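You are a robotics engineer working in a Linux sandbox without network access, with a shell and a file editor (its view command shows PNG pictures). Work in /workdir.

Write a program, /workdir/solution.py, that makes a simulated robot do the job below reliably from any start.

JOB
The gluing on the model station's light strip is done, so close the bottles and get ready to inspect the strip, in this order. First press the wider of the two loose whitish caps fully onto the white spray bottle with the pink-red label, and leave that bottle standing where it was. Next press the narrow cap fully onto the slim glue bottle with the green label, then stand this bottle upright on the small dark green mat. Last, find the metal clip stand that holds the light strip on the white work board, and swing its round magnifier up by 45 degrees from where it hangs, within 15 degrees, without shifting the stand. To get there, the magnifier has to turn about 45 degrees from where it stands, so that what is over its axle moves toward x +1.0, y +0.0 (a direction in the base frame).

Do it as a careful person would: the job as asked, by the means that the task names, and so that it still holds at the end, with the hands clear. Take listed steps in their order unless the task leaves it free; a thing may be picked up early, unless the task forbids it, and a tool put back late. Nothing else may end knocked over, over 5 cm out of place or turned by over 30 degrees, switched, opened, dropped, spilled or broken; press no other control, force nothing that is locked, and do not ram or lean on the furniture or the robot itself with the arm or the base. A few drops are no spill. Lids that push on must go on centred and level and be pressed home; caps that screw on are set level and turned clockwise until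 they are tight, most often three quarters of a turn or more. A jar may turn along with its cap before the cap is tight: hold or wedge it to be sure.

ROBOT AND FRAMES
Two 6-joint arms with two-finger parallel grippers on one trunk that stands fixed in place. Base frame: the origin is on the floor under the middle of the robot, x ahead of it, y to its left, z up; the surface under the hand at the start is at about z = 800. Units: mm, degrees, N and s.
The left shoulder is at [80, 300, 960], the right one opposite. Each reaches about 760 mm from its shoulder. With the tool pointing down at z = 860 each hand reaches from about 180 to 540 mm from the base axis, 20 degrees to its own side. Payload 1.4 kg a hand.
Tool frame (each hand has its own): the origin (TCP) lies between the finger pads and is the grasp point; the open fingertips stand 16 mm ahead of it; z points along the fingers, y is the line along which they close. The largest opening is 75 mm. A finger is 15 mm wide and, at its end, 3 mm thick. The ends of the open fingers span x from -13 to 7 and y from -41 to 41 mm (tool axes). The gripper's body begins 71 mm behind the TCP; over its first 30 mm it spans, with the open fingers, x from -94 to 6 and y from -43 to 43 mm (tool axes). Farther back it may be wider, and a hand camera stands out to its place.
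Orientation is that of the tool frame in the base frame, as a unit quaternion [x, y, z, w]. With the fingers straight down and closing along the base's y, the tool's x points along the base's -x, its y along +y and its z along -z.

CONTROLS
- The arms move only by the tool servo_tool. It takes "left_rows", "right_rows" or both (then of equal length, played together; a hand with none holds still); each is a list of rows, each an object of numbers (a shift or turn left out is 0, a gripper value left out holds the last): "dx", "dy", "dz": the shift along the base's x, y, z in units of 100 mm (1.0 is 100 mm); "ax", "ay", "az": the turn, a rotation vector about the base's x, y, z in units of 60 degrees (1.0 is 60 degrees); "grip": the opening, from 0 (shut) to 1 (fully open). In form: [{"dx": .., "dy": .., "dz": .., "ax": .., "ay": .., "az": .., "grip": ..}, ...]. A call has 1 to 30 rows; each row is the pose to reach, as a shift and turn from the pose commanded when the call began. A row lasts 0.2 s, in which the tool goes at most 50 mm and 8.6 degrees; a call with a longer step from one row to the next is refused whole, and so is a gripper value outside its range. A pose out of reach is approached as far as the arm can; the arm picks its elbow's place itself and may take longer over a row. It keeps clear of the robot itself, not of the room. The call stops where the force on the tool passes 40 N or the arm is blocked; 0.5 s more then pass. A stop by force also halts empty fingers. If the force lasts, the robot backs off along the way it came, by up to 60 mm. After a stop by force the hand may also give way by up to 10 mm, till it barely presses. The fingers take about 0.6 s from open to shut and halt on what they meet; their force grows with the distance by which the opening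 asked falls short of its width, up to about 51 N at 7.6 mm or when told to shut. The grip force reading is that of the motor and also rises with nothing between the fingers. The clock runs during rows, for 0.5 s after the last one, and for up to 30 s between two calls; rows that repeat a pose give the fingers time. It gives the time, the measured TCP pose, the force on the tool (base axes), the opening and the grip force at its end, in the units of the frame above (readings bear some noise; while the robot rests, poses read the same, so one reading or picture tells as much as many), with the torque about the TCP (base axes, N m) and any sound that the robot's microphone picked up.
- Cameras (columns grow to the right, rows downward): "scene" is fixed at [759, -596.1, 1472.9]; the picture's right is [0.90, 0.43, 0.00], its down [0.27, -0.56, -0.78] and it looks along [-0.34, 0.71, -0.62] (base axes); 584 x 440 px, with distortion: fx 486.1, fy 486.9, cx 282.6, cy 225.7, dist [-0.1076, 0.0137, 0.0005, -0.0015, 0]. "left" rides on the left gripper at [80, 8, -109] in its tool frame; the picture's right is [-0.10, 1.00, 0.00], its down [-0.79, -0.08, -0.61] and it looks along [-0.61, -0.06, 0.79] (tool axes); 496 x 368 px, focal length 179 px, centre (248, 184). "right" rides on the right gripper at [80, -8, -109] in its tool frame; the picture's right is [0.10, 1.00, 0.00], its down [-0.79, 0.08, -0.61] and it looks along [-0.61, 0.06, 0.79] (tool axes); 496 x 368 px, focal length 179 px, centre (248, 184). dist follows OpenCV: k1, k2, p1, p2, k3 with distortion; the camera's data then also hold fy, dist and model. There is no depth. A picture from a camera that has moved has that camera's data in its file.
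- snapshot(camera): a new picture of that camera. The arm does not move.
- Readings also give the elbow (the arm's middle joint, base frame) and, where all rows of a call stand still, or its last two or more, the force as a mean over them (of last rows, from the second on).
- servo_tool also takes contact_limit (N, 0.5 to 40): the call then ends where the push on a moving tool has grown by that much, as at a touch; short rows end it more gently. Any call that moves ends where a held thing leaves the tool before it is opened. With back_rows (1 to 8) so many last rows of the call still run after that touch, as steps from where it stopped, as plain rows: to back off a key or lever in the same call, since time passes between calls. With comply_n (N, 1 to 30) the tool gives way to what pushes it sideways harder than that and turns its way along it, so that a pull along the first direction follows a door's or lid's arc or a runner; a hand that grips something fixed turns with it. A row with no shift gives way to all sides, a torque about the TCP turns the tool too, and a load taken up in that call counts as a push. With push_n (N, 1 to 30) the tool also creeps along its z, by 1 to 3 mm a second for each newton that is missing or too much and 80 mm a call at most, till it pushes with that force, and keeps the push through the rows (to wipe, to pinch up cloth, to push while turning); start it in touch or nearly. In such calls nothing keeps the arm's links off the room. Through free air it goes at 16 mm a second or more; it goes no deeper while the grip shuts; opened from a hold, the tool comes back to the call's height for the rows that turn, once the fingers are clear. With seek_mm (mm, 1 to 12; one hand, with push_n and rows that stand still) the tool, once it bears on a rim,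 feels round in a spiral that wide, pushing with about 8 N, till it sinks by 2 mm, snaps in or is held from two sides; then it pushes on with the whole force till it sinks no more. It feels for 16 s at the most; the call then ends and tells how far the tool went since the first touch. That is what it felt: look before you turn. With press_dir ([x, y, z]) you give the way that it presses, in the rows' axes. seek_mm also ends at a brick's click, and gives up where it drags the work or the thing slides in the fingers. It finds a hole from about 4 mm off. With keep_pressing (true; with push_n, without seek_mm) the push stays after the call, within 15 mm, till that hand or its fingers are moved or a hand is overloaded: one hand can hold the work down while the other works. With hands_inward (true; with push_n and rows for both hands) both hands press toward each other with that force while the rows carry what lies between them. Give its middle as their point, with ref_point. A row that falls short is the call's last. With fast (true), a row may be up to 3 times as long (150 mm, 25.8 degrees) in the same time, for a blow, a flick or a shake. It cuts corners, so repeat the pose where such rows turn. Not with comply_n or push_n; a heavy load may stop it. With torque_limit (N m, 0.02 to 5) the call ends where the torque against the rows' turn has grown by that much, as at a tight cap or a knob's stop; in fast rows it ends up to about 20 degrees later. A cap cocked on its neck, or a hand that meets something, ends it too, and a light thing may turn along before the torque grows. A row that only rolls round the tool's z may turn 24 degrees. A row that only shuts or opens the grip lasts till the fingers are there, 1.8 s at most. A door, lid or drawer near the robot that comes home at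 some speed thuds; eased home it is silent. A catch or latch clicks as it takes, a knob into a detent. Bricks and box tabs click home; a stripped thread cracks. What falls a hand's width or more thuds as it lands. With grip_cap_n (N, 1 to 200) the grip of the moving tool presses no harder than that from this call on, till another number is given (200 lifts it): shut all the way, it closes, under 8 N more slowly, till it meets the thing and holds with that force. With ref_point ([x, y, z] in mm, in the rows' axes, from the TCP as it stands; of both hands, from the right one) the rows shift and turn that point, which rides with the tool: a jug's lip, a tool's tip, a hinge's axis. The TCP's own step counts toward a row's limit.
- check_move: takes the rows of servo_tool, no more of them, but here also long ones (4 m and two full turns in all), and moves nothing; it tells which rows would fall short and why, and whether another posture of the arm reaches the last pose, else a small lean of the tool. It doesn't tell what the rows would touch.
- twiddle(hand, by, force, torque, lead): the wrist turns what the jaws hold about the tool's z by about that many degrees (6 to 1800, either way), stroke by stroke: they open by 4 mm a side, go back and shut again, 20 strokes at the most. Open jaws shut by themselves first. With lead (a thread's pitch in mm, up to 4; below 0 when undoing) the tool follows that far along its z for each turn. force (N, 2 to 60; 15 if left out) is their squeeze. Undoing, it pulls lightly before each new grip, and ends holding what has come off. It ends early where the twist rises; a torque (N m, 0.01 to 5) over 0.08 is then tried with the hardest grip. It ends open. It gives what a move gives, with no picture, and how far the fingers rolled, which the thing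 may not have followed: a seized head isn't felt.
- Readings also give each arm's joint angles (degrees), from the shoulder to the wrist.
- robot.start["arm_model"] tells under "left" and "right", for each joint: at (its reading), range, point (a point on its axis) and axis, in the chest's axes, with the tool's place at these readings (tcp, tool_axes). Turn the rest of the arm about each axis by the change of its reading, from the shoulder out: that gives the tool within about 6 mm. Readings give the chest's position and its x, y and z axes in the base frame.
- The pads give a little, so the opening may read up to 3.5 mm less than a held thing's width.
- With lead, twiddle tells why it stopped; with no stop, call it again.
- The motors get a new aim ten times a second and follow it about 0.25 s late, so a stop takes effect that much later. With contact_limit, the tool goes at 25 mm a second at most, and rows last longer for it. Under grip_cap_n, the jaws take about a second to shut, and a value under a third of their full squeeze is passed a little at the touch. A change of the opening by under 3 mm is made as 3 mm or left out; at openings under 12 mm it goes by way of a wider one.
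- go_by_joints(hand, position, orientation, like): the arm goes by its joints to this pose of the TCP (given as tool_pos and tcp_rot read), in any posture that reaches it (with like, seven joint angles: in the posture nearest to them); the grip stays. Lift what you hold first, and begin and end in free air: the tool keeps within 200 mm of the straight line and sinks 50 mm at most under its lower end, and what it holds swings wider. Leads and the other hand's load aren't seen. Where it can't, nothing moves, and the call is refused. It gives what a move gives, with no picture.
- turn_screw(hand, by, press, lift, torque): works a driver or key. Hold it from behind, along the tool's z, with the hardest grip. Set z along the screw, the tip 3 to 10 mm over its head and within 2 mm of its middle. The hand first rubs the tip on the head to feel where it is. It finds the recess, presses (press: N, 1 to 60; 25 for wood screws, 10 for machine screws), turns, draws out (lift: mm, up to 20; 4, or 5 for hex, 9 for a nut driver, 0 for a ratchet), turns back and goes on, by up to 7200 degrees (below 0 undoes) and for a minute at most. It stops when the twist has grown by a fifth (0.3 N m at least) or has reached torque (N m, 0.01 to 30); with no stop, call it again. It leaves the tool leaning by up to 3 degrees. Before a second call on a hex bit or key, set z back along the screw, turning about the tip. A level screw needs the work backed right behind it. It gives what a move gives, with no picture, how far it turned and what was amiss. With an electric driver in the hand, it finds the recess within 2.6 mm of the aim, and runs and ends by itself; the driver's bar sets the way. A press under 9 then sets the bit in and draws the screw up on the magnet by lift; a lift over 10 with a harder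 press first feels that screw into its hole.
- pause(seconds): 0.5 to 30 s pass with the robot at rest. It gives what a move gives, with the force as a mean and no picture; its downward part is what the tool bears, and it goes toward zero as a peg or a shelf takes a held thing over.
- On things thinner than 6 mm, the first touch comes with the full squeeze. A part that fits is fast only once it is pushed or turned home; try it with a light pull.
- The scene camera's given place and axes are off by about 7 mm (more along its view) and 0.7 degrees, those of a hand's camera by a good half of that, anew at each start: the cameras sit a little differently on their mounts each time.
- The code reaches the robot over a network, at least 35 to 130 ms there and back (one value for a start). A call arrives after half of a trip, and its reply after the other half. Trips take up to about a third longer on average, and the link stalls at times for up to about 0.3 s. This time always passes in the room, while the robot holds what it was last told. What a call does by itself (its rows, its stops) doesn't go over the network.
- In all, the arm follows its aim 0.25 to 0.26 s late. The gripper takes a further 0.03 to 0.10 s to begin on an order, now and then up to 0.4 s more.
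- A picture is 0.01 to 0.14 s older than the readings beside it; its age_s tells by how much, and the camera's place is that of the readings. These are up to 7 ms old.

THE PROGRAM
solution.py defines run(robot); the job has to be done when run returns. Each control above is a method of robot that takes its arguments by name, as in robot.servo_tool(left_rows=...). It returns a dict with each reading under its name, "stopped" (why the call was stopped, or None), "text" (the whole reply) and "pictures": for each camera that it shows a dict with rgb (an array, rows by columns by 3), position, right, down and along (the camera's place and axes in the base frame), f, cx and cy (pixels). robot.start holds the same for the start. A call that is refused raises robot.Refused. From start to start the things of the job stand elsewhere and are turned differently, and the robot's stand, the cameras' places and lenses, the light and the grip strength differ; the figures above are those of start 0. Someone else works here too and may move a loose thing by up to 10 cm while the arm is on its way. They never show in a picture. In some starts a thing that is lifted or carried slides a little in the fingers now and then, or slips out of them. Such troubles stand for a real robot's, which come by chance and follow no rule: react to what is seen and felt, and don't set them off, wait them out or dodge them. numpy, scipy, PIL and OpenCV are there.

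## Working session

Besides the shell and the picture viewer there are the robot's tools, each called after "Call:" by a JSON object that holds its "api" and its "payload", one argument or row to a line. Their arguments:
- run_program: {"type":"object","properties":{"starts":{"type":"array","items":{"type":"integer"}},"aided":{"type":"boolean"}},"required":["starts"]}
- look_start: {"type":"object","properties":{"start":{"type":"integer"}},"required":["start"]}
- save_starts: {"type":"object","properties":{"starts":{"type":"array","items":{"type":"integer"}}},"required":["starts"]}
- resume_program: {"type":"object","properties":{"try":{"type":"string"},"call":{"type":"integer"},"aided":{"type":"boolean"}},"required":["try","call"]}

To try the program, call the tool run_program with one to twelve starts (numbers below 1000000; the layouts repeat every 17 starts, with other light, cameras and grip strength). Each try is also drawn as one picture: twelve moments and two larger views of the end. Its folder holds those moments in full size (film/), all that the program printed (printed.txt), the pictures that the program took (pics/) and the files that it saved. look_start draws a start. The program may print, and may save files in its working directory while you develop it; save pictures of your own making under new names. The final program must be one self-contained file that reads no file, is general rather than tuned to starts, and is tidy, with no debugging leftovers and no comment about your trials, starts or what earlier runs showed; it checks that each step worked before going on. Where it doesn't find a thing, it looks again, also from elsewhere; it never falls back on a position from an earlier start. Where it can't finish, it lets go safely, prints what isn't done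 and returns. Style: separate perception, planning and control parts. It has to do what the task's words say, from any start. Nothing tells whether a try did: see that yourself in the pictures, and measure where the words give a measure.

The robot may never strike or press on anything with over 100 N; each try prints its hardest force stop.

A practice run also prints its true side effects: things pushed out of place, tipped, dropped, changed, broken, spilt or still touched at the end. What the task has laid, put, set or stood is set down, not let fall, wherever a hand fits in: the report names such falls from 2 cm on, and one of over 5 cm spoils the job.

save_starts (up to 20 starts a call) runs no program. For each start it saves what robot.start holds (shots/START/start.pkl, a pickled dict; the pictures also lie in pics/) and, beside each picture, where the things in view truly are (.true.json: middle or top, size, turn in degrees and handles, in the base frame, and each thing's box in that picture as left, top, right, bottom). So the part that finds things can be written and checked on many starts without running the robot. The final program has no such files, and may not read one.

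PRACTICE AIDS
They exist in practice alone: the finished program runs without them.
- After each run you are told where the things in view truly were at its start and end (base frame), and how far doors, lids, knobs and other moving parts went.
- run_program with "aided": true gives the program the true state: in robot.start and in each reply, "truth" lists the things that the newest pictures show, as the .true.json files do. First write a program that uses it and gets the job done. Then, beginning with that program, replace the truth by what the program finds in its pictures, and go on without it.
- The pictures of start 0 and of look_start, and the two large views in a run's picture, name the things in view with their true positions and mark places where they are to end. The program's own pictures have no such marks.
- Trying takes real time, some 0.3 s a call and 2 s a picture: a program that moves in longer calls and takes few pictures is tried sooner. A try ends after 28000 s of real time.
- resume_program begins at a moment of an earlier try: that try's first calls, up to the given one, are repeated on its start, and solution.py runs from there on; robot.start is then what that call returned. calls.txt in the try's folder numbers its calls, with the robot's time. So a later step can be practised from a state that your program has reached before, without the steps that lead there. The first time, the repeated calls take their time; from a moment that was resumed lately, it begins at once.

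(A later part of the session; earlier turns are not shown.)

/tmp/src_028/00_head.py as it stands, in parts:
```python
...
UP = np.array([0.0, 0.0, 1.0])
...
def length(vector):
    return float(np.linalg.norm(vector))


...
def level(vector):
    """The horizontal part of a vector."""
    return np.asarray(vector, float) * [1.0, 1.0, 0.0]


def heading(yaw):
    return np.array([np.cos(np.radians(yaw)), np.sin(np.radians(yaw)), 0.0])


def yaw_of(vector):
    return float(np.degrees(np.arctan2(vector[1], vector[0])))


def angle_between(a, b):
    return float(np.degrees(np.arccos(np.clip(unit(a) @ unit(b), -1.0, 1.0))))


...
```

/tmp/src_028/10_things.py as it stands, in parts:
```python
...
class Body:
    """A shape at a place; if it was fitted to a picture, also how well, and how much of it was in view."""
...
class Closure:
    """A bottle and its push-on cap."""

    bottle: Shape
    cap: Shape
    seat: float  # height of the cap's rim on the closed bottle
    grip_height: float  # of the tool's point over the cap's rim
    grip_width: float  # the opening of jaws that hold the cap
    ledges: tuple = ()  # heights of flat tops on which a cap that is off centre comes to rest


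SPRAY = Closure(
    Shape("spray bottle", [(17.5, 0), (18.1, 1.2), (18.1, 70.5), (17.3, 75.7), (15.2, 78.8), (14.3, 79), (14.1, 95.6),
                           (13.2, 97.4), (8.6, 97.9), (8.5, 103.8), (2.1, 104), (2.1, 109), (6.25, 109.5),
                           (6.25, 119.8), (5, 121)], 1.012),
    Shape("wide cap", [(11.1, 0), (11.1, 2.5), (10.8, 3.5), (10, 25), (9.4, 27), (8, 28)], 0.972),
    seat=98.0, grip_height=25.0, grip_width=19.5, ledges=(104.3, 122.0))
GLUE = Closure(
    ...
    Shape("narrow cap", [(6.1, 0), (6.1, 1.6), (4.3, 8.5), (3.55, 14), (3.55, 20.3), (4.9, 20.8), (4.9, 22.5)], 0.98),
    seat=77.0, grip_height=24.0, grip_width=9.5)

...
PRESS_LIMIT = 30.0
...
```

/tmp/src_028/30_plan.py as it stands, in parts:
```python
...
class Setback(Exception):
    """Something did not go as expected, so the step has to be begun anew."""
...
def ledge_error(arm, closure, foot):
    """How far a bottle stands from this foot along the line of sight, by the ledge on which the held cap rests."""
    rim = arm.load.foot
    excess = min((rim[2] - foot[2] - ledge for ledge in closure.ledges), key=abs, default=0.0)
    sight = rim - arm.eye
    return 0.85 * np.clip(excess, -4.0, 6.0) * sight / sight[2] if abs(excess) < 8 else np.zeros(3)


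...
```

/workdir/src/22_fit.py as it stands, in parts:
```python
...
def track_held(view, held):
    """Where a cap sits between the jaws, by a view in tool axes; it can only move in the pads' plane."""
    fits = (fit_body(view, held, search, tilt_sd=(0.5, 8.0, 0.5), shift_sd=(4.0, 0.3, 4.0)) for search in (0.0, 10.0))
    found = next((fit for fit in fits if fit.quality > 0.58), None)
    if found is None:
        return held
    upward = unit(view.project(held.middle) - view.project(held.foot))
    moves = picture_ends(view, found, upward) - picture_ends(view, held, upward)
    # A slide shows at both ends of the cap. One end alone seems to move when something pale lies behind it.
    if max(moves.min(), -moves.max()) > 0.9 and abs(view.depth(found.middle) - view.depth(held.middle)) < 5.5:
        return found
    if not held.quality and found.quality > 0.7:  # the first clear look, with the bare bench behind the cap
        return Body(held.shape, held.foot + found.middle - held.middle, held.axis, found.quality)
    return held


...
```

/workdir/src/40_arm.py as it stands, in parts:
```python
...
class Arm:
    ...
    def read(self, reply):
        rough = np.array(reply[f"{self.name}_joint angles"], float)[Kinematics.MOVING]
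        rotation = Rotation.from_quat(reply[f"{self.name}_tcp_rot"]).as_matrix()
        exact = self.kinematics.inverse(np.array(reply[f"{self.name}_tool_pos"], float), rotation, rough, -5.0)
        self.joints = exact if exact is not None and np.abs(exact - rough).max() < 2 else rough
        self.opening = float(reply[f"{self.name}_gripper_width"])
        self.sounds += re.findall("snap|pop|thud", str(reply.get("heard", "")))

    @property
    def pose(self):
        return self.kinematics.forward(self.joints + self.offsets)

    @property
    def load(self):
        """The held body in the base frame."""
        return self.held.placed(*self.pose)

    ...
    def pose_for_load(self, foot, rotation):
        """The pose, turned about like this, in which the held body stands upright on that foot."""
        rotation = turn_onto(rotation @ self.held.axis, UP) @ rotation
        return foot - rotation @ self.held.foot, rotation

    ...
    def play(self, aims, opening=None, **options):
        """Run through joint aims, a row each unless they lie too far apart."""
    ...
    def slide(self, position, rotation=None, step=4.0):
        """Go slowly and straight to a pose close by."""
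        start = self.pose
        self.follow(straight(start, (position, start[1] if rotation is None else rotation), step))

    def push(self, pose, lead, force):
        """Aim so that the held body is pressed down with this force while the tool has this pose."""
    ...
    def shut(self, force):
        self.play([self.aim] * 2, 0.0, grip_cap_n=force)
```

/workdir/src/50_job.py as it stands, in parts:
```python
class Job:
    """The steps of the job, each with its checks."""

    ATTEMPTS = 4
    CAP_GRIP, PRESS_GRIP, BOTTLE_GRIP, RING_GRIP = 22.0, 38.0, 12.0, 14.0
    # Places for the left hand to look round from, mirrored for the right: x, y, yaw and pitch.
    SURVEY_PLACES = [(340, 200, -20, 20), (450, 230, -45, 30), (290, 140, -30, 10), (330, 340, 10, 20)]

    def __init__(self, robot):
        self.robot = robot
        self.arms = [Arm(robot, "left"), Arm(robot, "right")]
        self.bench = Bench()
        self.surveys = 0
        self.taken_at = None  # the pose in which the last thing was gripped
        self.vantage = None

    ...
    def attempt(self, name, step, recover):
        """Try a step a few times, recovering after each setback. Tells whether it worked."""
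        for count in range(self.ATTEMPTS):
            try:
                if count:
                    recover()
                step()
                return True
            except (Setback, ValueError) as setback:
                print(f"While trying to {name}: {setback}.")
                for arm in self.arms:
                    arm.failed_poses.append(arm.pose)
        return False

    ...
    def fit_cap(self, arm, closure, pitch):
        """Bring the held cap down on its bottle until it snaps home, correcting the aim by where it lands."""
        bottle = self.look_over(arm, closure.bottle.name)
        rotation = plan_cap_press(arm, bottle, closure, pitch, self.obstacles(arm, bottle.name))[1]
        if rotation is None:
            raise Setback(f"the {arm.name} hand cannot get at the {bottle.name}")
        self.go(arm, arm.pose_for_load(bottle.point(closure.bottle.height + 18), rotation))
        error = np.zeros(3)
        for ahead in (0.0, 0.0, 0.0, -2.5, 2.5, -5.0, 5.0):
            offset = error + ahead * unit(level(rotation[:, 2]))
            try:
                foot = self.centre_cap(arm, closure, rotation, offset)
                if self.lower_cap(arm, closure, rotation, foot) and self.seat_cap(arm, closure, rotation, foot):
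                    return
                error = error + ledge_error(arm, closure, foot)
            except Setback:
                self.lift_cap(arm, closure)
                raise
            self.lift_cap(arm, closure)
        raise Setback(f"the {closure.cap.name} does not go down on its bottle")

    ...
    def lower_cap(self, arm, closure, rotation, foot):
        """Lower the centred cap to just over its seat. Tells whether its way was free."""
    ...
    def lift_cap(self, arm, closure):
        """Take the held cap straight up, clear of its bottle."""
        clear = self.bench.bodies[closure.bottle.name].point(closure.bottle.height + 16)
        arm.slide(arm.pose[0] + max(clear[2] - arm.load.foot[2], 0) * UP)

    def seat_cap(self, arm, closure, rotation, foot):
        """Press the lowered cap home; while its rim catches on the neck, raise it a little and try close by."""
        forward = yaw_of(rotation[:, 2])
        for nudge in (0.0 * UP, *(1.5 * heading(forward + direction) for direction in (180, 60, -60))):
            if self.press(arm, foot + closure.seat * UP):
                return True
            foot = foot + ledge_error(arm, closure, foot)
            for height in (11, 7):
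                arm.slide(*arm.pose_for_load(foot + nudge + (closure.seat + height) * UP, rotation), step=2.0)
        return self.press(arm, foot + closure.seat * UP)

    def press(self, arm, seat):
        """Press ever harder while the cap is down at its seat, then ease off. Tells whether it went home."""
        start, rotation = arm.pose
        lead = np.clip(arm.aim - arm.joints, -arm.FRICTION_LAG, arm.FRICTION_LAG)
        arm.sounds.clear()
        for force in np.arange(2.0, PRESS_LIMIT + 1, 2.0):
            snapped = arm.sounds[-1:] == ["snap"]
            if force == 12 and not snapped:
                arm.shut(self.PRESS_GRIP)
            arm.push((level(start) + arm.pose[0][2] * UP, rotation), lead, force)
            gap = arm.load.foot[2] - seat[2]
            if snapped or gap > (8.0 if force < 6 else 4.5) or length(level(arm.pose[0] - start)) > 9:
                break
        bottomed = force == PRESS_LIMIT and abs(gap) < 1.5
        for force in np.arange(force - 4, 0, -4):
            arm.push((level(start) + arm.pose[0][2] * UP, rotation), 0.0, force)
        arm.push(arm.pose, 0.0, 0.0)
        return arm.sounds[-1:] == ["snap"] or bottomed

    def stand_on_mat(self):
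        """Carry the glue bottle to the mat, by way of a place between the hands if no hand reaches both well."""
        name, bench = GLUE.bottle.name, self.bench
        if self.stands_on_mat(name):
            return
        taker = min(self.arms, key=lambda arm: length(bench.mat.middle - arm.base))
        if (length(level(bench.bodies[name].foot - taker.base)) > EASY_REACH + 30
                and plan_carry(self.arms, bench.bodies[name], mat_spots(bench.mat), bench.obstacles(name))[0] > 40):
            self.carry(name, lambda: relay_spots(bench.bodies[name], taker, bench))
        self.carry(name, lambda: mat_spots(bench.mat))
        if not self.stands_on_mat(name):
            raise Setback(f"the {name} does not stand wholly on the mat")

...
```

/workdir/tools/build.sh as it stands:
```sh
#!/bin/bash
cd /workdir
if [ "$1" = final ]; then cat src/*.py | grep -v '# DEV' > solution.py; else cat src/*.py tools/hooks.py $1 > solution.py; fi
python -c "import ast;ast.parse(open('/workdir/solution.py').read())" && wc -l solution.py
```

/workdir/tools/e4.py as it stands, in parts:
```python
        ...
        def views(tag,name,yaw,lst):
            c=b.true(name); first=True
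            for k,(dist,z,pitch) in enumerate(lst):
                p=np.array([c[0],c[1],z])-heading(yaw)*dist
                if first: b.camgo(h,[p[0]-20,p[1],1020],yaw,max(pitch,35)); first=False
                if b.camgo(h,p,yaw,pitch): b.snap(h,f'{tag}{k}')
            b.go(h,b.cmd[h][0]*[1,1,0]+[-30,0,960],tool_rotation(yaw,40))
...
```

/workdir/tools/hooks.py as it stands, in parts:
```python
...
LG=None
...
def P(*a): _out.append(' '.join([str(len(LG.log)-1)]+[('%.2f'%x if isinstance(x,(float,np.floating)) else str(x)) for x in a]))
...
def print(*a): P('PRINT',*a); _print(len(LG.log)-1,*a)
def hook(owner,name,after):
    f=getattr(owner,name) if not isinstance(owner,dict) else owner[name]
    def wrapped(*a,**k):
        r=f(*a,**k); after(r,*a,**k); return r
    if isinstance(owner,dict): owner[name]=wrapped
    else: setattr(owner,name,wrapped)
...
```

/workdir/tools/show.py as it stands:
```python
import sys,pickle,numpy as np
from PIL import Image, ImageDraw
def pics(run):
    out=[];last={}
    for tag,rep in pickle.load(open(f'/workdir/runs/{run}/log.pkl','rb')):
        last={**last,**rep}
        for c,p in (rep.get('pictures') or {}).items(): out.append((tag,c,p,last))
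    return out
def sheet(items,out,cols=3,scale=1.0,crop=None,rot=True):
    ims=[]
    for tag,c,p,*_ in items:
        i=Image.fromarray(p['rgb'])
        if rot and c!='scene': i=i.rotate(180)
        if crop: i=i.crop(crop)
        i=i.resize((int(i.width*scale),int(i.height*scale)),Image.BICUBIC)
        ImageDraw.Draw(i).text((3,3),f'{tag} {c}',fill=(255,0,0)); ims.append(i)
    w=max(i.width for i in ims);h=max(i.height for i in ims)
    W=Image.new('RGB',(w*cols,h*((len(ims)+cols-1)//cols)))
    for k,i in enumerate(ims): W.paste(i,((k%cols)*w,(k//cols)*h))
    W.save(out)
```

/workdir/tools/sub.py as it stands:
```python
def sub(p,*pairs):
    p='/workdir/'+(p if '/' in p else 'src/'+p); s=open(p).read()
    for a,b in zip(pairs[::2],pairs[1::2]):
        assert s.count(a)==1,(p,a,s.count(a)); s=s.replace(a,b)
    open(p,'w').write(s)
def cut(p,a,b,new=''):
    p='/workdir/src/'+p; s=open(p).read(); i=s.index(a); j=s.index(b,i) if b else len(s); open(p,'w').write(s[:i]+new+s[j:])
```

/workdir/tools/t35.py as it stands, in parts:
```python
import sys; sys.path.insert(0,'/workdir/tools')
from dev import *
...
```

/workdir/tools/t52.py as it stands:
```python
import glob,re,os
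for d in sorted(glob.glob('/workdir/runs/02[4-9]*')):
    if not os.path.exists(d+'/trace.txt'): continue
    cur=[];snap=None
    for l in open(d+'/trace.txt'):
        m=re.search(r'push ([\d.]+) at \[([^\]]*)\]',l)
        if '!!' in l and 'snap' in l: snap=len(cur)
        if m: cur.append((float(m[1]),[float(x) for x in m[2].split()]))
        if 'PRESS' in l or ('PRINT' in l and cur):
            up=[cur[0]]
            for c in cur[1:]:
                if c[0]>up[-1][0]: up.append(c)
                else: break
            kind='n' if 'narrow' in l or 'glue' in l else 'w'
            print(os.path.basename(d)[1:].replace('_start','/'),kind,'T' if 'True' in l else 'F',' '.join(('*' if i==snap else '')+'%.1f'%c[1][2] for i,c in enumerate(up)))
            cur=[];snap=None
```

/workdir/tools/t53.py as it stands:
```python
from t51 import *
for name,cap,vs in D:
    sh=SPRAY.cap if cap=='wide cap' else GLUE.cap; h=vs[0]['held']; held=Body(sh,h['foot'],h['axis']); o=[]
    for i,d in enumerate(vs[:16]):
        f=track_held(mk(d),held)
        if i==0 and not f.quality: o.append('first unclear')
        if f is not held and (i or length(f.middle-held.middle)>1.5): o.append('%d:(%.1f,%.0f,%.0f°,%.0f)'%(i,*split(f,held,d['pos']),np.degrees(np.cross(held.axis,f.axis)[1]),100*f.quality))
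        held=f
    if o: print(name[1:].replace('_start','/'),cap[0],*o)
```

```bash
cd /workdir && cat > /tmp/e.py <<'EOF'
import sys; sys.path.insert(0,'/workdir/tools')
from sub import *
sub('22_fit.py','''-moves.max()) > 0.9 and''','''-moves.max()) > 1.3 and''',
'''    if not held.quality and found.quality > 0.7:  # the first clear look, with the bare bench behind the cap
        return Body(held.shape, held.foot + found.middle - held.middle, held.axis, found.quality)
''','''    if not held.quality:  # the first look, which has the bare bench behind the cap
        shift = found.middle - held.middle if found.quality > 0.7 else 0.0
        return Body(held.shape, held.foot + shift, held.axis, found.quality)
''')
EOF
python /tmp/e.py; python tools/t53.py; grep -n "sounds" src/* tools/hooks.py | cut -c1-160; grep -h "heard" runs/02[4-9]*/trace.txt | sed -E 's/^[0-9]+ +!! //; s/stopped.*//' | sort | uniq -c | sort -rn | head -20
```

```text
15/0 w 0:(-0.1,-4,0°,89)
16/0 w 1:(-4.4,-0,2°,86)
23/19 n 0:(0.3,4,0°,90)
23/24 w 1:(-3.9,-4,-8°,71)
23/27 w 1:(-1.8,-0,-1°,76)
23/27 w 1:(-3.1,1,-6°,73)
23/29 w 0:(0.2,2,0°,92)
23/32 n 0:(0.2,2,0°,76)
24/27 w 2:(-3.2,1,-2°,70)
24/38 w 4:(-2.0,-4,1°,70)
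24/44 w 7:(-2.7,-0,-4°,65)
26/47 w 6:(7.2,1,3°,63)
28/103 w 1:(-2.3,-3,6°,75)
src/40_arm.py:22:        self.sounds, self.failed_poses = [], []
src/40_arm.py:38:        self.sounds += re.findall("snap|pop|thud", str(reply.get("heard", "")))
src/40_arm.py:112:        self.sounds += re.findall("snap|pop|thud", str(reply.get("heard", "")))
src/50_job.py:328:        arm.sounds.clear()
src/50_job.py:330:            snapped = arm.sounds[-1:] == ["snap"]
src/50_job.py:341:        return arm.sounds[-1:] == ["snap"] or bottomed
tools/hooks.py:74:hook(Job,'press',lambda r,j,a,c:P('PRESS',a.held.name,r,a.sounds,a.load.foot-c))
     80 close/fit_cap/seat_cap/press/push heard snap 
      1 close/fit_cap/seat_cap/press/push heard thud 
      1 close/fit_cap/seat_cap/press/push heard None 
```

```bash
cd /workdir && cat > /tmp/e.py <<'EOF'
import sys; sys.path.insert(0,'/workdir/tools')
from sub import *
sub('10_things.py','''    ledges: tuple = ()''','''    first_push: float  # the hardest push at the first attempt; a slim bottle may shoot out from under a harder one
    give: float  # how far past the seat the hand may sink while it pushes
    ledges: tuple = ()''',
'''grip_width=19.5, ledges''','''grip_width=19.5, first_push=30.0, give=14.0, ledges''',
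'''grip_width=9.5)''','''grip_width=9.5, first_push=18.0, give=6.0)''')
sub('40_arm.py','''        self.sounds, self.failed_poses = [], []
''','''        self.snapped = False  # whether a cap was heard to go home, and not to come off again
        self.failed_poses = []
''','''        self.opening = float(reply[f"{self.name}_gripper_width"])
        self.sounds += re.findall("snap|pop|thud", str(reply.get("heard", "")))
''','''        self.opening = float(reply[f"{self.name}_gripper_width"])
        self.listen(reply)

    def listen(self, reply):
        for sound in re.findall("snap|pop", str(reply.get("heard", ""))):
            self.snapped = sound == "snap"
''','''        self.sounds += re.findall("snap|pop|thud", str(reply.get("heard", "")))
        view =''','''        self.listen(reply)
        view =''')
sub('50_job.py','''    CAP_GRIP, PRESS_GRIP, BOTTLE_GRIP, RING_GRIP = 22.0, 38.0, 12.0, 14.0
''','''    CAP_GRIP, BOTTLE_GRIP, RING_GRIP = 22.0, 12.0, 14.0
    PRESS_GRIPS = {12: 38.0, 18: 55.0}  # the harder the push on a cap, the harder the grip that it needs
''','''        self.surveys = 0
''','''        self.surveys = 0
        self.retries = 0  # of the step under way
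''','''        for count in range(self.ATTEMPTS):
            try:
                if count:
''','''        for self.retries in range(self.ATTEMPTS):
            try:
                if self.retries:
''','''        error = np.zeros(3)
        for ahead''','''        arm.snapped, error = False, np.zeros(3)
        for ahead''','''                if self.lower_cap(arm, closure, rotation, foot) and self.seat_cap(arm, closure, rotation, foot):
                    return
                error = error + ledge_error(arm, closure, foot)
            except Setback:
                self.lift_cap(arm, closure)
                raise
            self.lift_cap(arm, closure)
''','''                if self.lower_cap(arm, closure, rotation, foot):
                    self.seat_cap(arm, closure, rotation, foot)
            except Setback:
                if not arm.snapped:
                    self.lift_cap(arm, closure)
                    raise
            if arm.snapped:
                return
            error = error + ledge_error(arm, closure, foot)
            self.lift_cap(arm, closure)
''')
cut('50_job.py','    def seat_cap(','    def stand_on_mat(','''    def seat_cap(self, arm, closure, rotation, foot):
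        """Press the lowered cap home; while its rim catches on the neck, raise it a little and try close by."""
        self.press(arm, closure, foot)
        for nudge in (0.0 * UP, *(1.5 * heading(yaw_of(rotation[:, 2]) + direction) for direction in (180, 60, -60))):
            if arm.snapped:
                return
            foot = foot + ledge_error(arm, closure, foot)
            for height in (11, 7):
                arm.slide(*arm.pose_for_load(foot + nudge + (closure.seat + height) * UP, rotation), step=2.0)
            self.press(arm, closure, foot)

    def press(self, arm, closure, foot):
        """Press ever harder while the cap is down at its seat, till just after it snaps home; then ease off."""
        start, rotation = arm.pose
        lead = np.clip(arm.aim - arm.joints, -arm.FRICTION_LAG, arm.FRICTION_LAG)
        for force in np.arange(2.0, min(closure.first_push + 6 * self.retries, PRESS_LIMIT) + 1, 2.0):
            was_home = arm.snapped
            if force in self.PRESS_GRIPS and not was_home:
                arm.shut(self.PRESS_GRIPS[force])
            arm.push((level(start) + arm.pose[0][2] * UP, rotation), lead, force)
            gap, drift = arm.load.foot[2] - foot[2] - closure.seat, length(level(arm.pose[0] - start))
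            if was_home or not -closure.give < gap < (8.0 if force < 6 else 4.5) or drift > 9:
                break
        for force in np.arange(force - 4, 0, -4) if drift < 20 else ():
            arm.push((level(start) + arm.pose[0][2] * UP, rotation), 0.0, force)
        arm.push(arm.pose, 0.0, 0.0)
        if gap < 1.5 and not arm.snapped:
            raise Setback(f"the {closure.cap.name} is down but does not snap home")

''')
sub('tools/hooks.py',"hook(Job,'press',lambda r,j,a,c:P('PRESS',a.held.name,r,a.sounds,a.load.foot-c))","hook(Job,'press',lambda r,j,a,c,f:P('PRESS',a.held.name,a.snapped,a.load.foot-f-c.seat*UP))\nhook(globals(),'track_held',lambda r,v,h:r is not h and h.quality and P('SLID',r.name,r.middle-h.middle,angle_between(r.axis,h.axis)))")
EOF
python /tmp/e.py; bash tools/build.sh; grep -h "heard" runs/029_start113/log.pkl -a -o | head -1; python - <<'EOF'
import pickle
L=pickle.load(open('/workdir/runs/029_start113/log.pkl','rb'))
print({str(r.get('heard')) for _,r in L})
EOF
```

```text
1853 solution.py
heard
{'None', 'snap', 'thud'}
```

Call:
{"api": "run_program", "payload": {
  "starts": [113,103,111,24,47]
}}

```text
start 113: the program ran to its end; ended at 289 s after 197 calls; force stops 0; side effects: none; picture: runs/030_start113/film.png
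truly, at the start (base frame, mm): glue activator bottle middle [413.0, -62.0, 852.0], turned -150.0 degrees; instant glue bottle middle [430.0, 89.0, 847.0], turned -10.0 degrees; small craft mat middle [654.0, -72.0, 803.0], turned -90.0 degrees; magnifier middle [669.0, 85.0, 856.0], turned to -0.2 degrees (shut -5.0, open 95.0); glue cap middle [490.0, 180.0, 811.0], turned -90.0 degrees; spray cap middle [500.0, -160.0, 814.0], turned -90.0 degrees; activator spray button middle [413.0, -62.0, 915.0], slid to -0.0 (shut 0.0, open 5.0); notched model roof middle [670.0, 350.0, 810.0], turned -84.0 degrees; model entrance steps middle [630.0, 510.0, 806.0], turned -86.0 degrees; spare clamp pin middle [729.0, 169.0, 851.0], turned to -0.0 degrees (shut -50.0, open 50.0); spare-clamp wing nut middle [739.0, 169.0, 863.0], turned to -0.0 degrees (shut -180.0, open 90.0); pliers handle middle [744.0, -164.0, 828.0], turned to 34.0 degrees (shut 0.0, open 50.0); magnifier wing nut middle [725.0, 81.0, 886.0], turned to 0.0 degrees (shut -180.0, open 90.0); long-nose pliers middle [782.0, -171.0, 828.0], turned 63.0 degrees; stand cross bar middle [750.0, 97.0, 876.0], turned to -0.0 degrees (shut -60.0, open 60.0); helping-hands stand middle [750.0, 86.0, 851.0], turned -91.0 degrees
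truly, at the end (base frame, mm): glue activator bottle middle [414.0, -62.0, 852.0], turned -151.0 degrees; instant glue bottle middle [658.0, -72.0, 851.0], turned -36.0 degrees; small craft mat middle [654.0, -72.0, 803.0], turned -90.0 degrees; magnifier middle [667.0, 83.0, 909.0], turned to 42.4 degrees (shut -5.0, open 95.0); spray cap middle [414.0, -62.0, 912.0], turned -74.0 degrees; model wall panel middle [510.0, -700.0, 801.0], turned -90.0 degrees; sponge middle [390.0, -780.0, 816.0]
truly, parts that move: magnifier turns from -5 (shut) to 95 (open) degrees: -0.2 at the start, -0.2 to 42.5 on the way, 42.4 at the end; activator spray button slides from 0 (shut) to 5 (open) mm: -0 at the start, -0 to -0 on the way, -0 at the end; spare clamp pin turns from -50 (shut) to 50 (open) degrees: -0 at the start, -0 to -0 on the way, -0 at the end; spare-clamp wing nut turns from -180 (shut) to 90 (open) degrees: -0 at the start, -0 to -0 on the way, 0 at the end; pliers handle turns from 0 (shut) to 50 (open) degrees: 34 at the start, 34 to 34 on the way, 34 at the end; magnifier wing nut turns from -180 (shut) to 90 (open) degrees: 0 at the start, 0 to 0 on the way, 0 at the end; stand cross bar turns from -60 (shut) to 60 (open) degrees: -0 at the start, -0.3 to -0 on the way, -0.3 at the end; bar wing nut turns from -180 (shut) to 90 (open) degrees: -0 at the start, -0 to -0 on the way, -0 at the end
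196 All done.

start 103: the program ran to its end; ended at 307 s after 211 calls; force stops 0; side effects: none; picture: runs/030_start103/film.png
truly, at the start (base frame, mm): glue activator bottle middle [381.0, -11.0, 852.0], turned -163.0 degrees; instant glue bottle middle [495.0, 239.0, 847.0], turned -89.0 degrees; small craft mat middle [604.0, -22.0, 803.0], turned -90.0 degrees; magnifier middle [619.0, 135.0, 856.0], turned to -0.2 degrees (shut -5.0, open 95.0); glue cap middle [440.0, 230.0, 811.0], turned -90.0 degrees; spray cap middle [450.0, -110.0, 814.0], turned -90.0 degrees; notched model roof middle [620.0, 400.0, 810.0], turned -84.0 degrees; activator spray button middle [381.0, -11.0, 915.0], slid to -0.0 (shut 0.0, open 5.0); spare-clamp wing nut middle [689.0, 219.0, 863.0], turned to -0.0 degrees (shut -180.0, open 90.0); magnifier wing nut middle [675.0, 131.0, 886.0], turned to 0.0 degrees (shut -180.0, open 90.0); model entrance steps middle [580.0, 560.0, 806.0], turned -86.0 degrees; stand cross bar middle [700.0, 147.0, 876.0], turned to -0.0 degrees (shut -60.0, open 60.0); helping-hands stand middle [700.0, 136.0, 851.0], turned -91.0 degrees; bar wing nut middle [713.0, 154.0, 879.0], turned to -0.0 degrees (shut -180.0, open 90.0); green circuit board middle [675.0, 502.0, 801.0], turned -98.0 degrees; pliers handle middle [694.0, -114.0, 828.0], turned to 34.0 degrees (shut 0.0, open 50.0)
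truly, at the end (base frame, mm): glue activator bottle middle [382.0, -11.0, 852.0], turned -163.0 degrees; instant glue bottle middle [603.0, -19.0, 851.0], turned -111.0 degrees; small craft mat middle [604.0, -22.0, 803.0], turned -90.0 degrees; magnifier middle [618.0, 128.0, 910.0], turned to 43.6 degrees (shut -5.0, open 95.0); model wall panel middle [460.0, -650.0, 801.0], turned -90.0 degrees; notched model roof middle [620.0, 400.0, 810.0], turned -84.0 degrees; model entrance steps middle [580.0, 560.0, 806.0], turned -86.0 degrees; sponge middle [340.0, -730.0, 816.0]; spray cap middle [382.0, -11.0, 912.0], turned -68.0 degrees; top bench cabinet drawer middle [510.0, -600.0, 671.0], slid to 0.0 (shut 0.0, open 455.0); green circuit board middle [675.0, 502.0, 801.0], turned -98.0 degrees; spare clamp pin middle [670.0, 215.0, 851.0], turned to -0.0 degrees (shut -50.0, open 50.0); spare-clamp wing nut middle [681.0, 216.0, 863.0], turned to -0.0 degrees (shut -180.0, open 90.0); wire spool middle [659.0, -629.0, 815.0], turned 60.0 degrees
truly, parts that move: magnifier turns from -5 (shut) to 95 (open) degrees: -0.2 at the start, -0.3 to 43.6 on the way, 43.6 at the end; activator spray button slides from 0 (shut) to 5 (open) mm: -0 at the start, -0 to -0 on the way, -0 at the end; spare-clamp wing nut turns from -180 (shut) to 90 (open) degrees: -0 at the start, -0 to -0 on the way, -0 at the end; magnifier wing nut turns from -180 (shut) to 90 (open) degrees: 0 at the start, 0 to 0 on the way, 0 at the end; stand cross bar turns from -60 (shut) to 60 (open) degrees: -0 at the start, -0 to -0 on the way, -0 at the end; bar wing nut turns from -180 (shut) to 90 (open) degrees: -0 at the start, -0 to -0 on the way, -0 at the end; pliers handle turns from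 0 (shut) to 50 (open) degrees: 34 at the start, 34 to 34 on the way, 34 at the end; clip wing nut turns from -180 (shut) to 90 (open) degrees: 0 at the start, 0 to 0 on the way, 0 at the end
210 All done.

start 111: the program ran to its end; ended at 262 s after 185 calls; force stops 0; side effects: none; picture: runs/030_start111/film.png
truly, at the start (base frame, mm): glue activator bottle middle [370.0, -41.0, 852.0], turned 45.0 degrees; instant glue bottle middle [396.0, 194.0, 847.0], turned 10.0 degrees; small craft mat middle [604.0, -72.0, 803.0], turned -90.0 degrees; magnifier middle [619.0, 85.0, 856.0], turned to -0.2 degrees (shut -5.0, open 95.0); glue cap middle [440.0, 180.0, 811.0], turned -90.0 degrees; spray cap middle [450.0, -160.0, 814.0], turned -90.0 degrees; notched model roof middle [620.0, 350.0, 810.0], turned -84.0 degrees; activator spray button middle [370.0, -41.0, 915.0], slid to -0.0 (shut 0.0, open 5.0); model entrance steps middle [580.0, 510.0, 806.0], turned -86.0 degrees; spare clamp pin middle [679.0, 169.0, 851.0], turned to -0.0 degrees (shut -50.0, open 50.0); spare-clamp wing nut middle [689.0, 169.0, 863.0], turned to -0.0 degrees (shut -180.0, open 90.0); pliers handle middle [694.0, -164.0, 828.0], turned to 34.0 degrees (shut 0.0, open 50.0); magnifier wing nut middle [675.0, 81.0, 886.0], turned to 0.0 degrees (shut -180.0, open 90.0); long-nose pliers middle [732.0, -171.0, 828.0], turned 63.0 degrees; stand cross bar middle [700.0, 97.0, 876.0], turned to -0.0 degrees (shut -60.0, open 60.0); helping-hands stand middle [700.0, 86.0, 851.0], turned -91.0 degrees
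truly, at the end (base frame, mm): glue activator bottle middle [371.0, -40.0, 852.0], turned 46.0 degrees; instant glue bottle middle [604.0, -81.0, 851.0], turned -24.0 degrees; small craft mat middle [604.0, -72.0, 803.0], turned -90.0 degrees; magnifier middle [618.0, 78.0, 910.0], turned to 43.6 degrees (shut -5.0, open 95.0); notched model roof middle [620.0, 350.0, 810.0], turned -84.0 degrees; spray cap middle [371.0, -40.0, 912.0], turned -74.0 degrees; model wall panel middle [460.0, -700.0, 801.0], turned -90.0 degrees; sponge middle [340.0, -780.0, 816.0]; glue cap middle [604.0, -81.0, 892.0], turned -158.0 degrees; spare clamp pin middle [669.0, 167.0, 851.0], turned to -0.0 degrees (shut -50.0, open 50.0)
truly, parts that move: magnifier turns from -5 (shut) to 95 (open) degrees: -0.2 at the start, -0.2 to 43.6 on the way, 43.6 at the end; activator spray button slides from 0 (shut) to 5 (open) mm: -0 at the start, -0 to -0 on the way, -0 at the end; spare clamp pin turns from -50 (shut) to 50 (open) degrees: -0 at the start, -0 to -0 on the way, -0 at the end; spare-clamp wing nut turns from -180 (shut) to 90 (open) degrees: -0 at the start, -0 to -0 on the way, 0 at the end; pliers handle turns from 0 (shut) to 50 (open) degrees: 34 at the start, 34 to 34 on the way, 34 at the end; magnifier wing nut turns from -180 (shut) to 90 (open) degrees: 0 at the start, 0 to 0 on the way, 0 at the end; stand cross bar turns from -60 (shut) to 60 (open) degrees: -0 at the start, -0.2 to -0 on the way, -0.1 at the end; bar wing nut turns from -180 (shut) to 90 (open) degrees: -0 at the start, -0 to -0 on the way, -0 at the end
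184 All done.

start 24: the program ran to its end; ended at 250 s after 177 calls; force stops 0; side effects: none; picture: runs/030_start24/film.png
truly, at the start (base frame, mm): glue activator bottle middle [506.0, 77.0, 852.0], turned 122.0 degrees; instant glue bottle middle [443.0, 177.0, 847.0], turned -102.0 degrees; small craft mat middle [654.0, -22.0, 803.0], turned -90.0 degrees; magnifier middle [669.0, 135.0, 856.0], turned to -0.2 degrees (shut -5.0, open 95.0); glue cap middle [490.0, 230.0, 811.0], turned -90.0 degrees; spray cap middle [500.0, -110.0, 814.0], turned -90.0 degrees; activator spray button middle [506.0, 77.0, 915.0], slid to -0.0 (shut 0.0, open 5.0); notched model roof middle [670.0, 400.0, 810.0], turned -84.0 degrees; spare clamp pin middle [729.0, 219.0, 851.0], turned to -0.0 degrees (shut -50.0, open 50.0); spare-clamp wing nut middle [739.0, 219.0, 863.0], turned to -0.0 degrees (shut -180.0, open 90.0); model entrance steps middle [630.0, 560.0, 806.0], turned -86.0 degrees; magnifier wing nut middle [725.0, 131.0, 886.0], turned to 0.0 degrees (shut -180.0, open 90.0); model wall panel middle [510.0, -650.0, 801.0], turned -90.0 degrees; stand cross bar middle [750.0, 147.0, 876.0], turned to -0.0 degrees (shut -60.0, open 60.0); helping-hands stand middle [750.0, 136.0, 851.0], turned -91.0 degrees; bar wing nut middle [763.0, 154.0, 879.0], turned to -0.0 degrees (shut -180.0, open 90.0)
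truly, at the end (base frame, mm): glue activator bottle middle [506.0, 77.0, 852.0], turned 122.0 degrees; instant glue bottle middle [653.0, -7.0, 851.0], turned -127.0 degrees; small craft mat middle [654.0, -22.0, 803.0], turned -90.0 degrees; magnifier middle [671.0, 128.0, 907.0], turned to 40.7 degrees (shut -5.0, open 95.0); model wall panel middle [510.0, -650.0, 801.0], turned -90.0 degrees; sponge middle [390.0, -730.0, 816.0]; activator spray button middle [506.0, 77.0, 915.0], slid to -0.0 (shut 0.0, open 5.0); spray cap middle [506.0, 77.0, 912.0], turned -73.0 degrees
truly, parts that move: magnifier turns from -5 (shut) to 95 (open) degrees: -0.2 at the start, -0.2 to 40.7 on the way, 40.7 at the end; activator spray button slides from 0 (shut) to 5 (open) mm: -0 at the start, -0 to -0 on the way, -0 at the end; spare clamp pin turns from -50 (shut) to 50 (open) degrees: -0 at the start, -0 to -0 on the way, -0 at the end; spare-clamp wing nut turns from -180 (shut) to 90 (open) degrees: -0 at the start, -0 to -0 on the way, -0 at the end; magnifier wing nut turns from -180 (shut) to 90 (open) degrees: 0 at the start, 0 to 0 on the way, 0 at the end; stand cross bar turns from -60 (shut) to 60 (open) degrees: -0 at the start, -0.4 to -0 on the way, -0.4 at the end; bar wing nut turns from -180 (shut) to 90 (open) degrees: -0 at the start, -0 to -0 on the way, -0 at the end; pliers handle turns from 0 (shut) to 50 (open) degrees: 34 at the start, 34 to 34 on the way, 34 at the end
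176 All done.

start 47: the program ran to its end; ended at 277 s after 180 calls; force stops 0; side effects: none; picture: runs/030_start47/film.png
truly, at the start (base frame, mm): glue activator bottle middle [392.0, 65.0, 852.0], turned 84.0 degrees; instant glue bottle middle [451.0, 268.0, 847.0], turned -167.0 degrees; small craft mat middle [604.0, -22.0, 803.0], turned -90.0 degrees; magnifier middle [619.0, 135.0, 856.0], turned to -0.2 degrees (shut -5.0, open 95.0); glue cap middle [440.0, 230.0, 811.0], turned -90.0 degrees; spray cap middle [450.0, -110.0, 814.0], turned -90.0 degrees; activator spray button middle [392.0, 65.0, 915.0], slid to -0.0 (shut 0.0, open 5.0); notched model roof middle [620.0, 400.0, 810.0], turned -84.0 degrees; spare-clamp wing nut middle [689.0, 219.0, 863.0], turned to -0.0 degrees (shut -180.0, open 90.0); magnifier wing nut middle [675.0, 131.0, 886.0], turned to 0.0 degrees (shut -180.0, open 90.0); model entrance steps middle [580.0, 560.0, 806.0], turned -86.0 degrees; stand cross bar middle [700.0, 147.0, 876.0], turned to -0.0 degrees (shut -60.0, open 60.0); helping-hands stand middle [700.0, 136.0, 851.0], turned -91.0 degrees; pliers handle middle [694.0, -114.0, 828.0], turned to 34.0 degrees (shut 0.0, open 50.0); green circuit board middle [675.0, 502.0, 801.0], turned -98.0 degrees; model wall panel middle [460.0, -650.0, 801.0], turned -90.0 degrees
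truly, at the end (base frame, mm): glue activator bottle middle [393.0, 66.0, 852.0], turned 84.0 degrees; instant glue bottle middle [607.0, -24.0, 851.0], turned 171.0 degrees; small craft mat middle [604.0, -22.0, 803.0], turned -90.0 degrees; magnifier middle [620.0, 133.0, 911.0], turned to 44.8 degrees (shut -5.0, open 95.0); spray cap middle [393.0, 66.0, 912.0], turned -65.0 degrees; model wall panel middle [460.0, -650.0, 801.0], turned -90.0 degrees; notched model roof middle [620.0, 400.0, 810.0], turned -84.0 degrees; model entrance steps middle [580.0, 560.0, 806.0], turned -86.0 degrees; sponge middle [340.0, -730.0, 816.0]; green circuit board middle [675.0, 502.0, 801.0], turned -98.0 degrees; spare clamp pin middle [676.0, 218.0, 851.0], turned to -0.0 degrees (shut -50.0, open 50.0); top bench cabinet drawer middle [510.0, -600.0, 671.0], slid to 0.0 (shut 0.0, open 455.0); spare-clamp wing nut middle [687.0, 218.0, 863.0], turned to 0.0 degrees (shut -180.0, open 90.0)
truly, parts that move: magnifier turns from -5 (shut) to 95 (open) degrees: -0.2 at the start, -0.2 to 44.8 on the way, 44.8 at the end; activator spray button slides from 0 (shut) to 5 (open) mm: -0 at the start, -0 to -0 on the way, -0 at the end; spare-clamp wing nut turns from -180 (shut) to 90 (open) degrees: -0 at the start, -0 to -0 on the way, 0 at the end; magnifier wing nut turns from -180 (shut) to 90 (open) degrees: 0 at the start, 0 to 0 on the way, 0 at the end; stand cross bar turns from -60 (shut) to 60 (open) degrees: -0 at the start, -0.1 to -0 on the way, -0.1 at the end; pliers handle turns from 0 (shut) to 50 (open) degrees: 34 at the start, 34 to 34 on the way, 34 at the end; clip wing nut turns from -180 (shut) to 90 (open) degrees: 0 at the start, 0 to 0 on the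 way, 0 at the end; clip arm turns from -60 (shut) to 60 (open) degrees: -0 at the start, -0.1 to -0 on the way, -0.1 at the end
179 All done.
```

```bash
cd /workdir && cp -r src /tmp/src_030 && sed -i "s#runs/02\[4-9\]\*#runs/'+(__import__('sys').argv[1])+'*#" tools/t52.py && python tools/t52.py 030; grep -H -E "SLID|shut .* f [45]" runs/030*/trace.txt | cut -c1-150; grep -H -E "clutter" runs/029*/trace.txt runs/030*/trace.txt | sed -E 's/  */ /g; s/runs.0//; s/_start/\//; s/.trace.txt//; s/clutter glue bottle//' | cut -c1-110 | head -60
```

```text
30/103 w T 6.9 2.5 1.3 0.8 0.4 -0.4 -1.1 -2.1 *-3.1 -4.9
30/103 n T 0.4 -1.4 *-3.2 -3.7
30/111 w T 7.9 3.4 2.8 2.3 1.8 1.4 0.9 0.3 *-1.2 -4.2
30/111 n T 0.5 -0.8 -1.6 -2.5 -3.1 *-5.1 -6.1
30/113 w T 3.4 2.6 1.8 1.3 0.6 0.2 -0.6 -1.2 *-3.0 -5.3
30/113 n T 1.1 -0.8 -1.2 -1.6 -2.0 *-3.3 -3.7
30/24 w T 6.2 1.5 0.9 0.4 -0.1 -0.7 *-2.4 -3.1
30/24 n T 0.8 *-1.2 -1.6
30/47 w T 2.7 2.0 1.6 0.9 0.5 -0.1 -0.9 -1.3 *-2.9 -4.8
30/47 n T 0.6 -1.4 *-2.9 -3.5
runs/030_start103/trace.txt:79 shut right w 19.30 f 58.00
runs/030_start111/trace.txt:56 shut right w 19.30 f 51.90
runs/030_start113/trace.txt:56 shut right w 19.50 f 51.70
29/101:120  [534.2 193.6 803.3] moved [ 4.4 -9.7 4.6] q 0.61 seen 1.00
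29/101:122  [532.8 195.8 802.6] moved [-1.3 2.3 -0.7] q 0.67 seen 0.86
29/108:119  [529. 161.7 797.9] moved [ 7.1 1.6 -3.5] q 0.52 seen 1.00
29/108:121  [528.4 162.3 799.6] moved [-0.6 0.6 1.6] q 0.73 seen 0.86
29/110:108  [300.6 128.3 801.4] moved [ 1.1 4. -4.3] q 0.63 seen 1.00
29/110:110  [299.6 128.8 802. ] moved [-0.9 0.5 0.5] q 0.71 seen 0.86
29/111:134  [397.2 192. 799.2] moved [ 3.8 6.3 -4.1] q 0.58 seen 1.00
29/111:136  [398.2 192.4 800.2] moved [1.1 0.5 1. ] q 0.73 seen 0.86
29/112:127  [343.4 227.7 806.2] moved [ 3.3 0.1 -4.4] q 0.64 seen 1.00
29/112:129  [342.6 226. 806.3] moved [-0.8 -1.7 0.1] q 0.70 seen 0.86
29/114:120  [317.5 180.4 794.7] moved [ 9.7 -5.9 -9. ] q 0.62 seen 1.00
29/114:122  [320.9 176.3 803.4] moved [ 3.4 -4.1 8.7] q 0.69 seen 0.71
29/114:124  [320.3 178.2 794.6] moved [-0.6 1.9 -8.8] q 0.63 seen 0.86
29/114:126  [320.6 178.7 794.7] moved [0.3 0.5 0. ] q 0.68 seen 0.86
29/115:120  [444.4 262.3 799.1] moved [ 2.6 -2.6 -4.2] q 0.60 seen 1.00
29/115:122  [449. 260. 799.] moved [ 4.7 -2.3 -0.1] q 0.69 seen 0.86
29/115:124  [447.1 260.3 799.2] moved [-1.9 0.2 0.2] q 0.68 seen 0.86
29/116:128  [402.9 103.8 800.4] moved [ 0.9 0.9 -2.1] q 0.55 seen 1.00
29/116:130  [405.5 108.8 797.8] moved [ 2.6 5. -2.6] q 0.65 seen 0.86
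29/116:132  [402.6 108.9 799.2] moved [-2.9 0.1 1.5] q 0.59 seen 0.86
30/103:140  [490.5 244. 794.3] moved [ 7. -0.5 -5.6] q 0.57 seen 1.00
30/103:142  [493.3 244. 794.6] moved [ 2.8 -0.1 0.2] q 0.67 seen 0.86
30/103:144  [493.3 244. 794.6] moved [0. 0. 0.] q 0.67 seen 0.86
30/103:167  [585.4 -9.3 804.9] moved [-2.9 -0.1 2.7] q 0.70 seen 1.00
30/111:120  [396.5 190.5 800.2] moved [ 2.2 4.5 -2.4] q 0.60 seen 1.00
30/111:122  [399.6 191.7 800. ] moved [ 3.1 1.2 -0.2] q 0.72 seen 0.86
30/113:118  [411.2 98.7 804.3] moved [ 3.9 3.9 -3.3] q 0.62 seen 1.00
30/113:120  [414.6 102.1 802.7] moved [ 3.5 3.4 -1.7] q 0.70 seen 0.86
30/113:122  [413.1 98.5 803.8] moved [-1.6 -3.6 1.2] q 0.69 seen 0.86
30/24:103  [441.2 171.2 801.9] moved [ 5.3 1.6 -3.7] q 0.58 seen 1.00
30/24:105  [441.2 171.2 802.5] moved [-0. 0. 0.5] q 0.71 seen 0.86
30/47:113  [445.3 263.4 799.3] moved [ 4. -2.6 -5.1] q 0.55 seen 1.00
30/47:115  [447.8 261.2 799.4] moved [ 2.5 -2.2 0.1] q 0.66 seen 0.86
30/47:117  [447.9 261.8 799.2] moved [ 0.1 0.6 -0.2] q 0.68 seen 0.86
```

```bash
cd /workdir && cat > tools/t54.py <<'EOF'
from dev import *
for d in sorted(glob.glob('/workdir/runs/0*')):
    if not os.path.exists(d+'/views.pkl') or int(os.path.basename(d)[:3])<int(sys.argv[1]): continue
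    V=pickle.load(open(d+'/views.pkl','rb')); last={}; o=[]
    for m in V:
        B=m.get('bodies')
        if B is None: continue
        for n in list(last):
            if n not in B: del last[n]
        for n,b in B.items():
            if n in last and length(level(b['foot']-last[n]))>24: o.append((m['call'],n,np.round(b['foot']-last[n])[:2].tolist()))
            last[n]=b['foot']
    if o: print(os.path.basename(d),o)
EOF
python tools/t54.py 20
```

```text
023_start19 [(22, 'spray bottle', [25.0, 10.0]), (22, 'glue bottle', [21.0, 19.0]), (25, 'glue bottle', [-11.0, -29.0]), (36, 'glue bottle', [15.0, 29.0])]
023_start20 [(64, 'narrow cap', [19.0, 21.0])]
023_start23 [(139, 'glue bottle', [-28.0, 1.0]), (158, 'glue bottle', [-29.0, -9.0]), (177, 'glue bottle', [-49.0, -6.0]), (181, 'glue bottle', [35.0, 1.0])]
023_start27 [(22, 'spray bottle', [13.0, 25.0]), (206, 'spray bottle', [14.0, 20.0]), (296, 'spray bottle', [21.0, 13.0])]
023_start29 [(22, 'spray bottle', [24.0, -2.0]), (22, 'glue bottle', [24.0, -10.0]), (22, 'narrow cap', [18.0, -33.0]), (71, 'glue bottle', [-30.0, 17.0]), (71, 'narrow cap', [-37.0, 23.0]), (74, 'spray bottle', [-26.0, 0.0])]
023_start35 [(25, 'narrow cap', [-4.0, -41.0])]
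024_start20 [(62, 'narrow cap', [16.0, 20.0])]
024_start27 [(22, 'spray bottle', [19.0, 27.0])]
024_start36 [(80, 'narrow cap', [-11.0, 26.0])]
024_start38 [(22, 'spray bottle', [27.0, 11.0]), (22, 'glue bottle', [43.0, 16.0]), (36, 'narrow cap', [24.0, -12.0]), (73, 'glue bottle', [-44.0, 6.0]), (73, 'narrow cap', [-30.0, 19.0]), (75, 'spray bottle', [-24.0, 5.0]), (117, 'glue bottle', [25.0, -5.0])]
024_start41 [(21, 'spray bottle', [27.0, -6.0]), (21, 'wide cap', [29.0, -27.0]), (170, 'glue bottle', [14.0, -21.0])]
024_start43 [(22, 'glue bottle', [17.0, 37.0]), (25, 'glue bottle', [-10.0, -40.0])]
024_start44 [(22, 'spray bottle', [13.0, 29.0])]
026_start20 [(25, 'narrow cap', [-3.0, -26.0]), (71, 'narrow cap', [16.0, 20.0])]
026_start38 [(22, 'spray bottle', [27.0, 8.0]), (22, 'glue bottle', [46.0, 7.0]), (25, 'glue bottle', [-12.0, -24.0]), (36, 'narrow cap', [24.0, -13.0]), (63, 'glue bottle', [-32.0, 21.0]), (63, 'narrow cap', [-27.0, 17.0]), (105, 'glue bottle', [30.0, -5.0]), (135, 'glue bottle', [-26.0, -8.0])]
026_start43 [(25, 'narrow cap', [-9.0, -26.0])]
026_start46 [(22, 'spray bottle', [23.0, 7.0]), (22, 'narrow cap', [1.0, -29.0]), (71, 'narrow cap', [-31.0, 23.0]), (74, 'spray bottle', [-28.0, -4.0])]
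026_start49 [(22, 'wide cap', [10.0, -23.0]), (25, 'glue bottle', [8.0, -29.0]), (38, 'narrow cap', [-4.0, -25.0])]
026_start53 [(25, 'glue bottle', [-12.0, -25.0]), (42, 'glue bottle', [13.0, 28.0])]
027_start32 [(26, 'glue bottle', [-70.0, -76.0]), (33, 'wide cap', [-34.0, -264.0])]
028_start100 [(25, 'glue bottle', [-3.0, -31.0])]
028_start101 [(133, 'glue bottle', [-29.0, -9.0])]
028_start102 [(25, 'narrow cap', [16.0, -30.0]), (69, 'narrow cap', [-8.0, 24.0])]
028_start103 [(33, 'narrow cap', [-37.0, -30.0]), (95, 'narrow cap', [20.0, 13.0])]
028_start104 [(22, 'narrow cap', [-4.0, -24.0]), (65, 'narrow cap', [-2.0, 30.0])]
028_start105 [(25, 'narrow cap', [-16.0, -26.0]), (65, 'narrow cap', [18.0, 32.0]), (68, 'spray bottle', [22.0, 11.0])]
028_start106 [(22, 'glue bottle', [36.0, -1.0]), (76, 'glue bottle', [-29.0, 22.0]), (76, 'narrow cap', [-24.0, 18.0]), (121, 'glue bottle', [28.0, -3.0])]
028_start108 [(22, 'narrow cap', [-15.0, -30.0]), (75, 'narrow cap', [10.0, 35.0])]
029_start108 [(22, 'narrow cap', [-11.0, -26.0]), (75, 'narrow cap', [12.0, 35.0])]
029_start113 [(25, 'narrow cap', [-32.0, -20.0]), (68, 'narrow cap', [9.0, 29.0])]
029_start114 [(74, 'glue bottle', [-30.0, 8.0]), (74, 'narrow cap', [-42.0, 19.0]), (77, 'spray bottle', [-36.0, -1.0])]
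029_start115 [(22, 'spray bottle', [19.0, 24.0])]
029_start116 [(85, 'narrow cap', [-14.0, 24.0])]
030_start111 [(22, 'spray bottle', [17.0, 19.0]), (22, 'glue bottle', [18.0, 20.0])]
030_start113 [(25, 'narrow cap', [-35.0, -23.0]), (71, 'narrow cap', [13.0, 31.0])]
030_start47 [(22, 'spray bottle', [9.0, 22.0])]
```

```bash
cd /workdir && cat > tools/faults.py <<'EOF'

_done=set()
def once(k):
    if k in _done: return False
    _done.add(k); P('FAULT',k); return True
def displace(j,name,d):
    b=j.bench.bodies[name]; j.bench.bodies[name]=Body(b.shape,b.foot+np.array(d,float),UP)
hook(Job,'find_station',lambda r,j:once('after survey') and displace(j,'wide cap',(-60,-70,0)))
_fetch=Job.fetch_cap
def fetch(j,arm,closure,pitch):
    if closure is SPRAY and once('before pick'): displace(j,'wide cap',(-30,-50,0))
    return _fetch(j,arm,closure,pitch)
Job.fetch_cap=fetch
def _slip(r,a,*x,**k):
    if a.held is not None and 'pick/slide' in LG.log[-1][0] and once('slip '+a.held.name):
        a.play([a.aim]*2,a.opening+8); a.play([a.aim]*2,0.0)
hook(Arm,'slide',_slip)
def _lo(r,j,a,name):
    if a.held is not None and name=='glue bottle' and once('bottle before centring'): r.foot=r.foot+[-40,40,0]
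hook(Job,'look_over',_lo)
EOF
bash tools/build.sh tools/faults.py
```

```text
1873 solution.py
```

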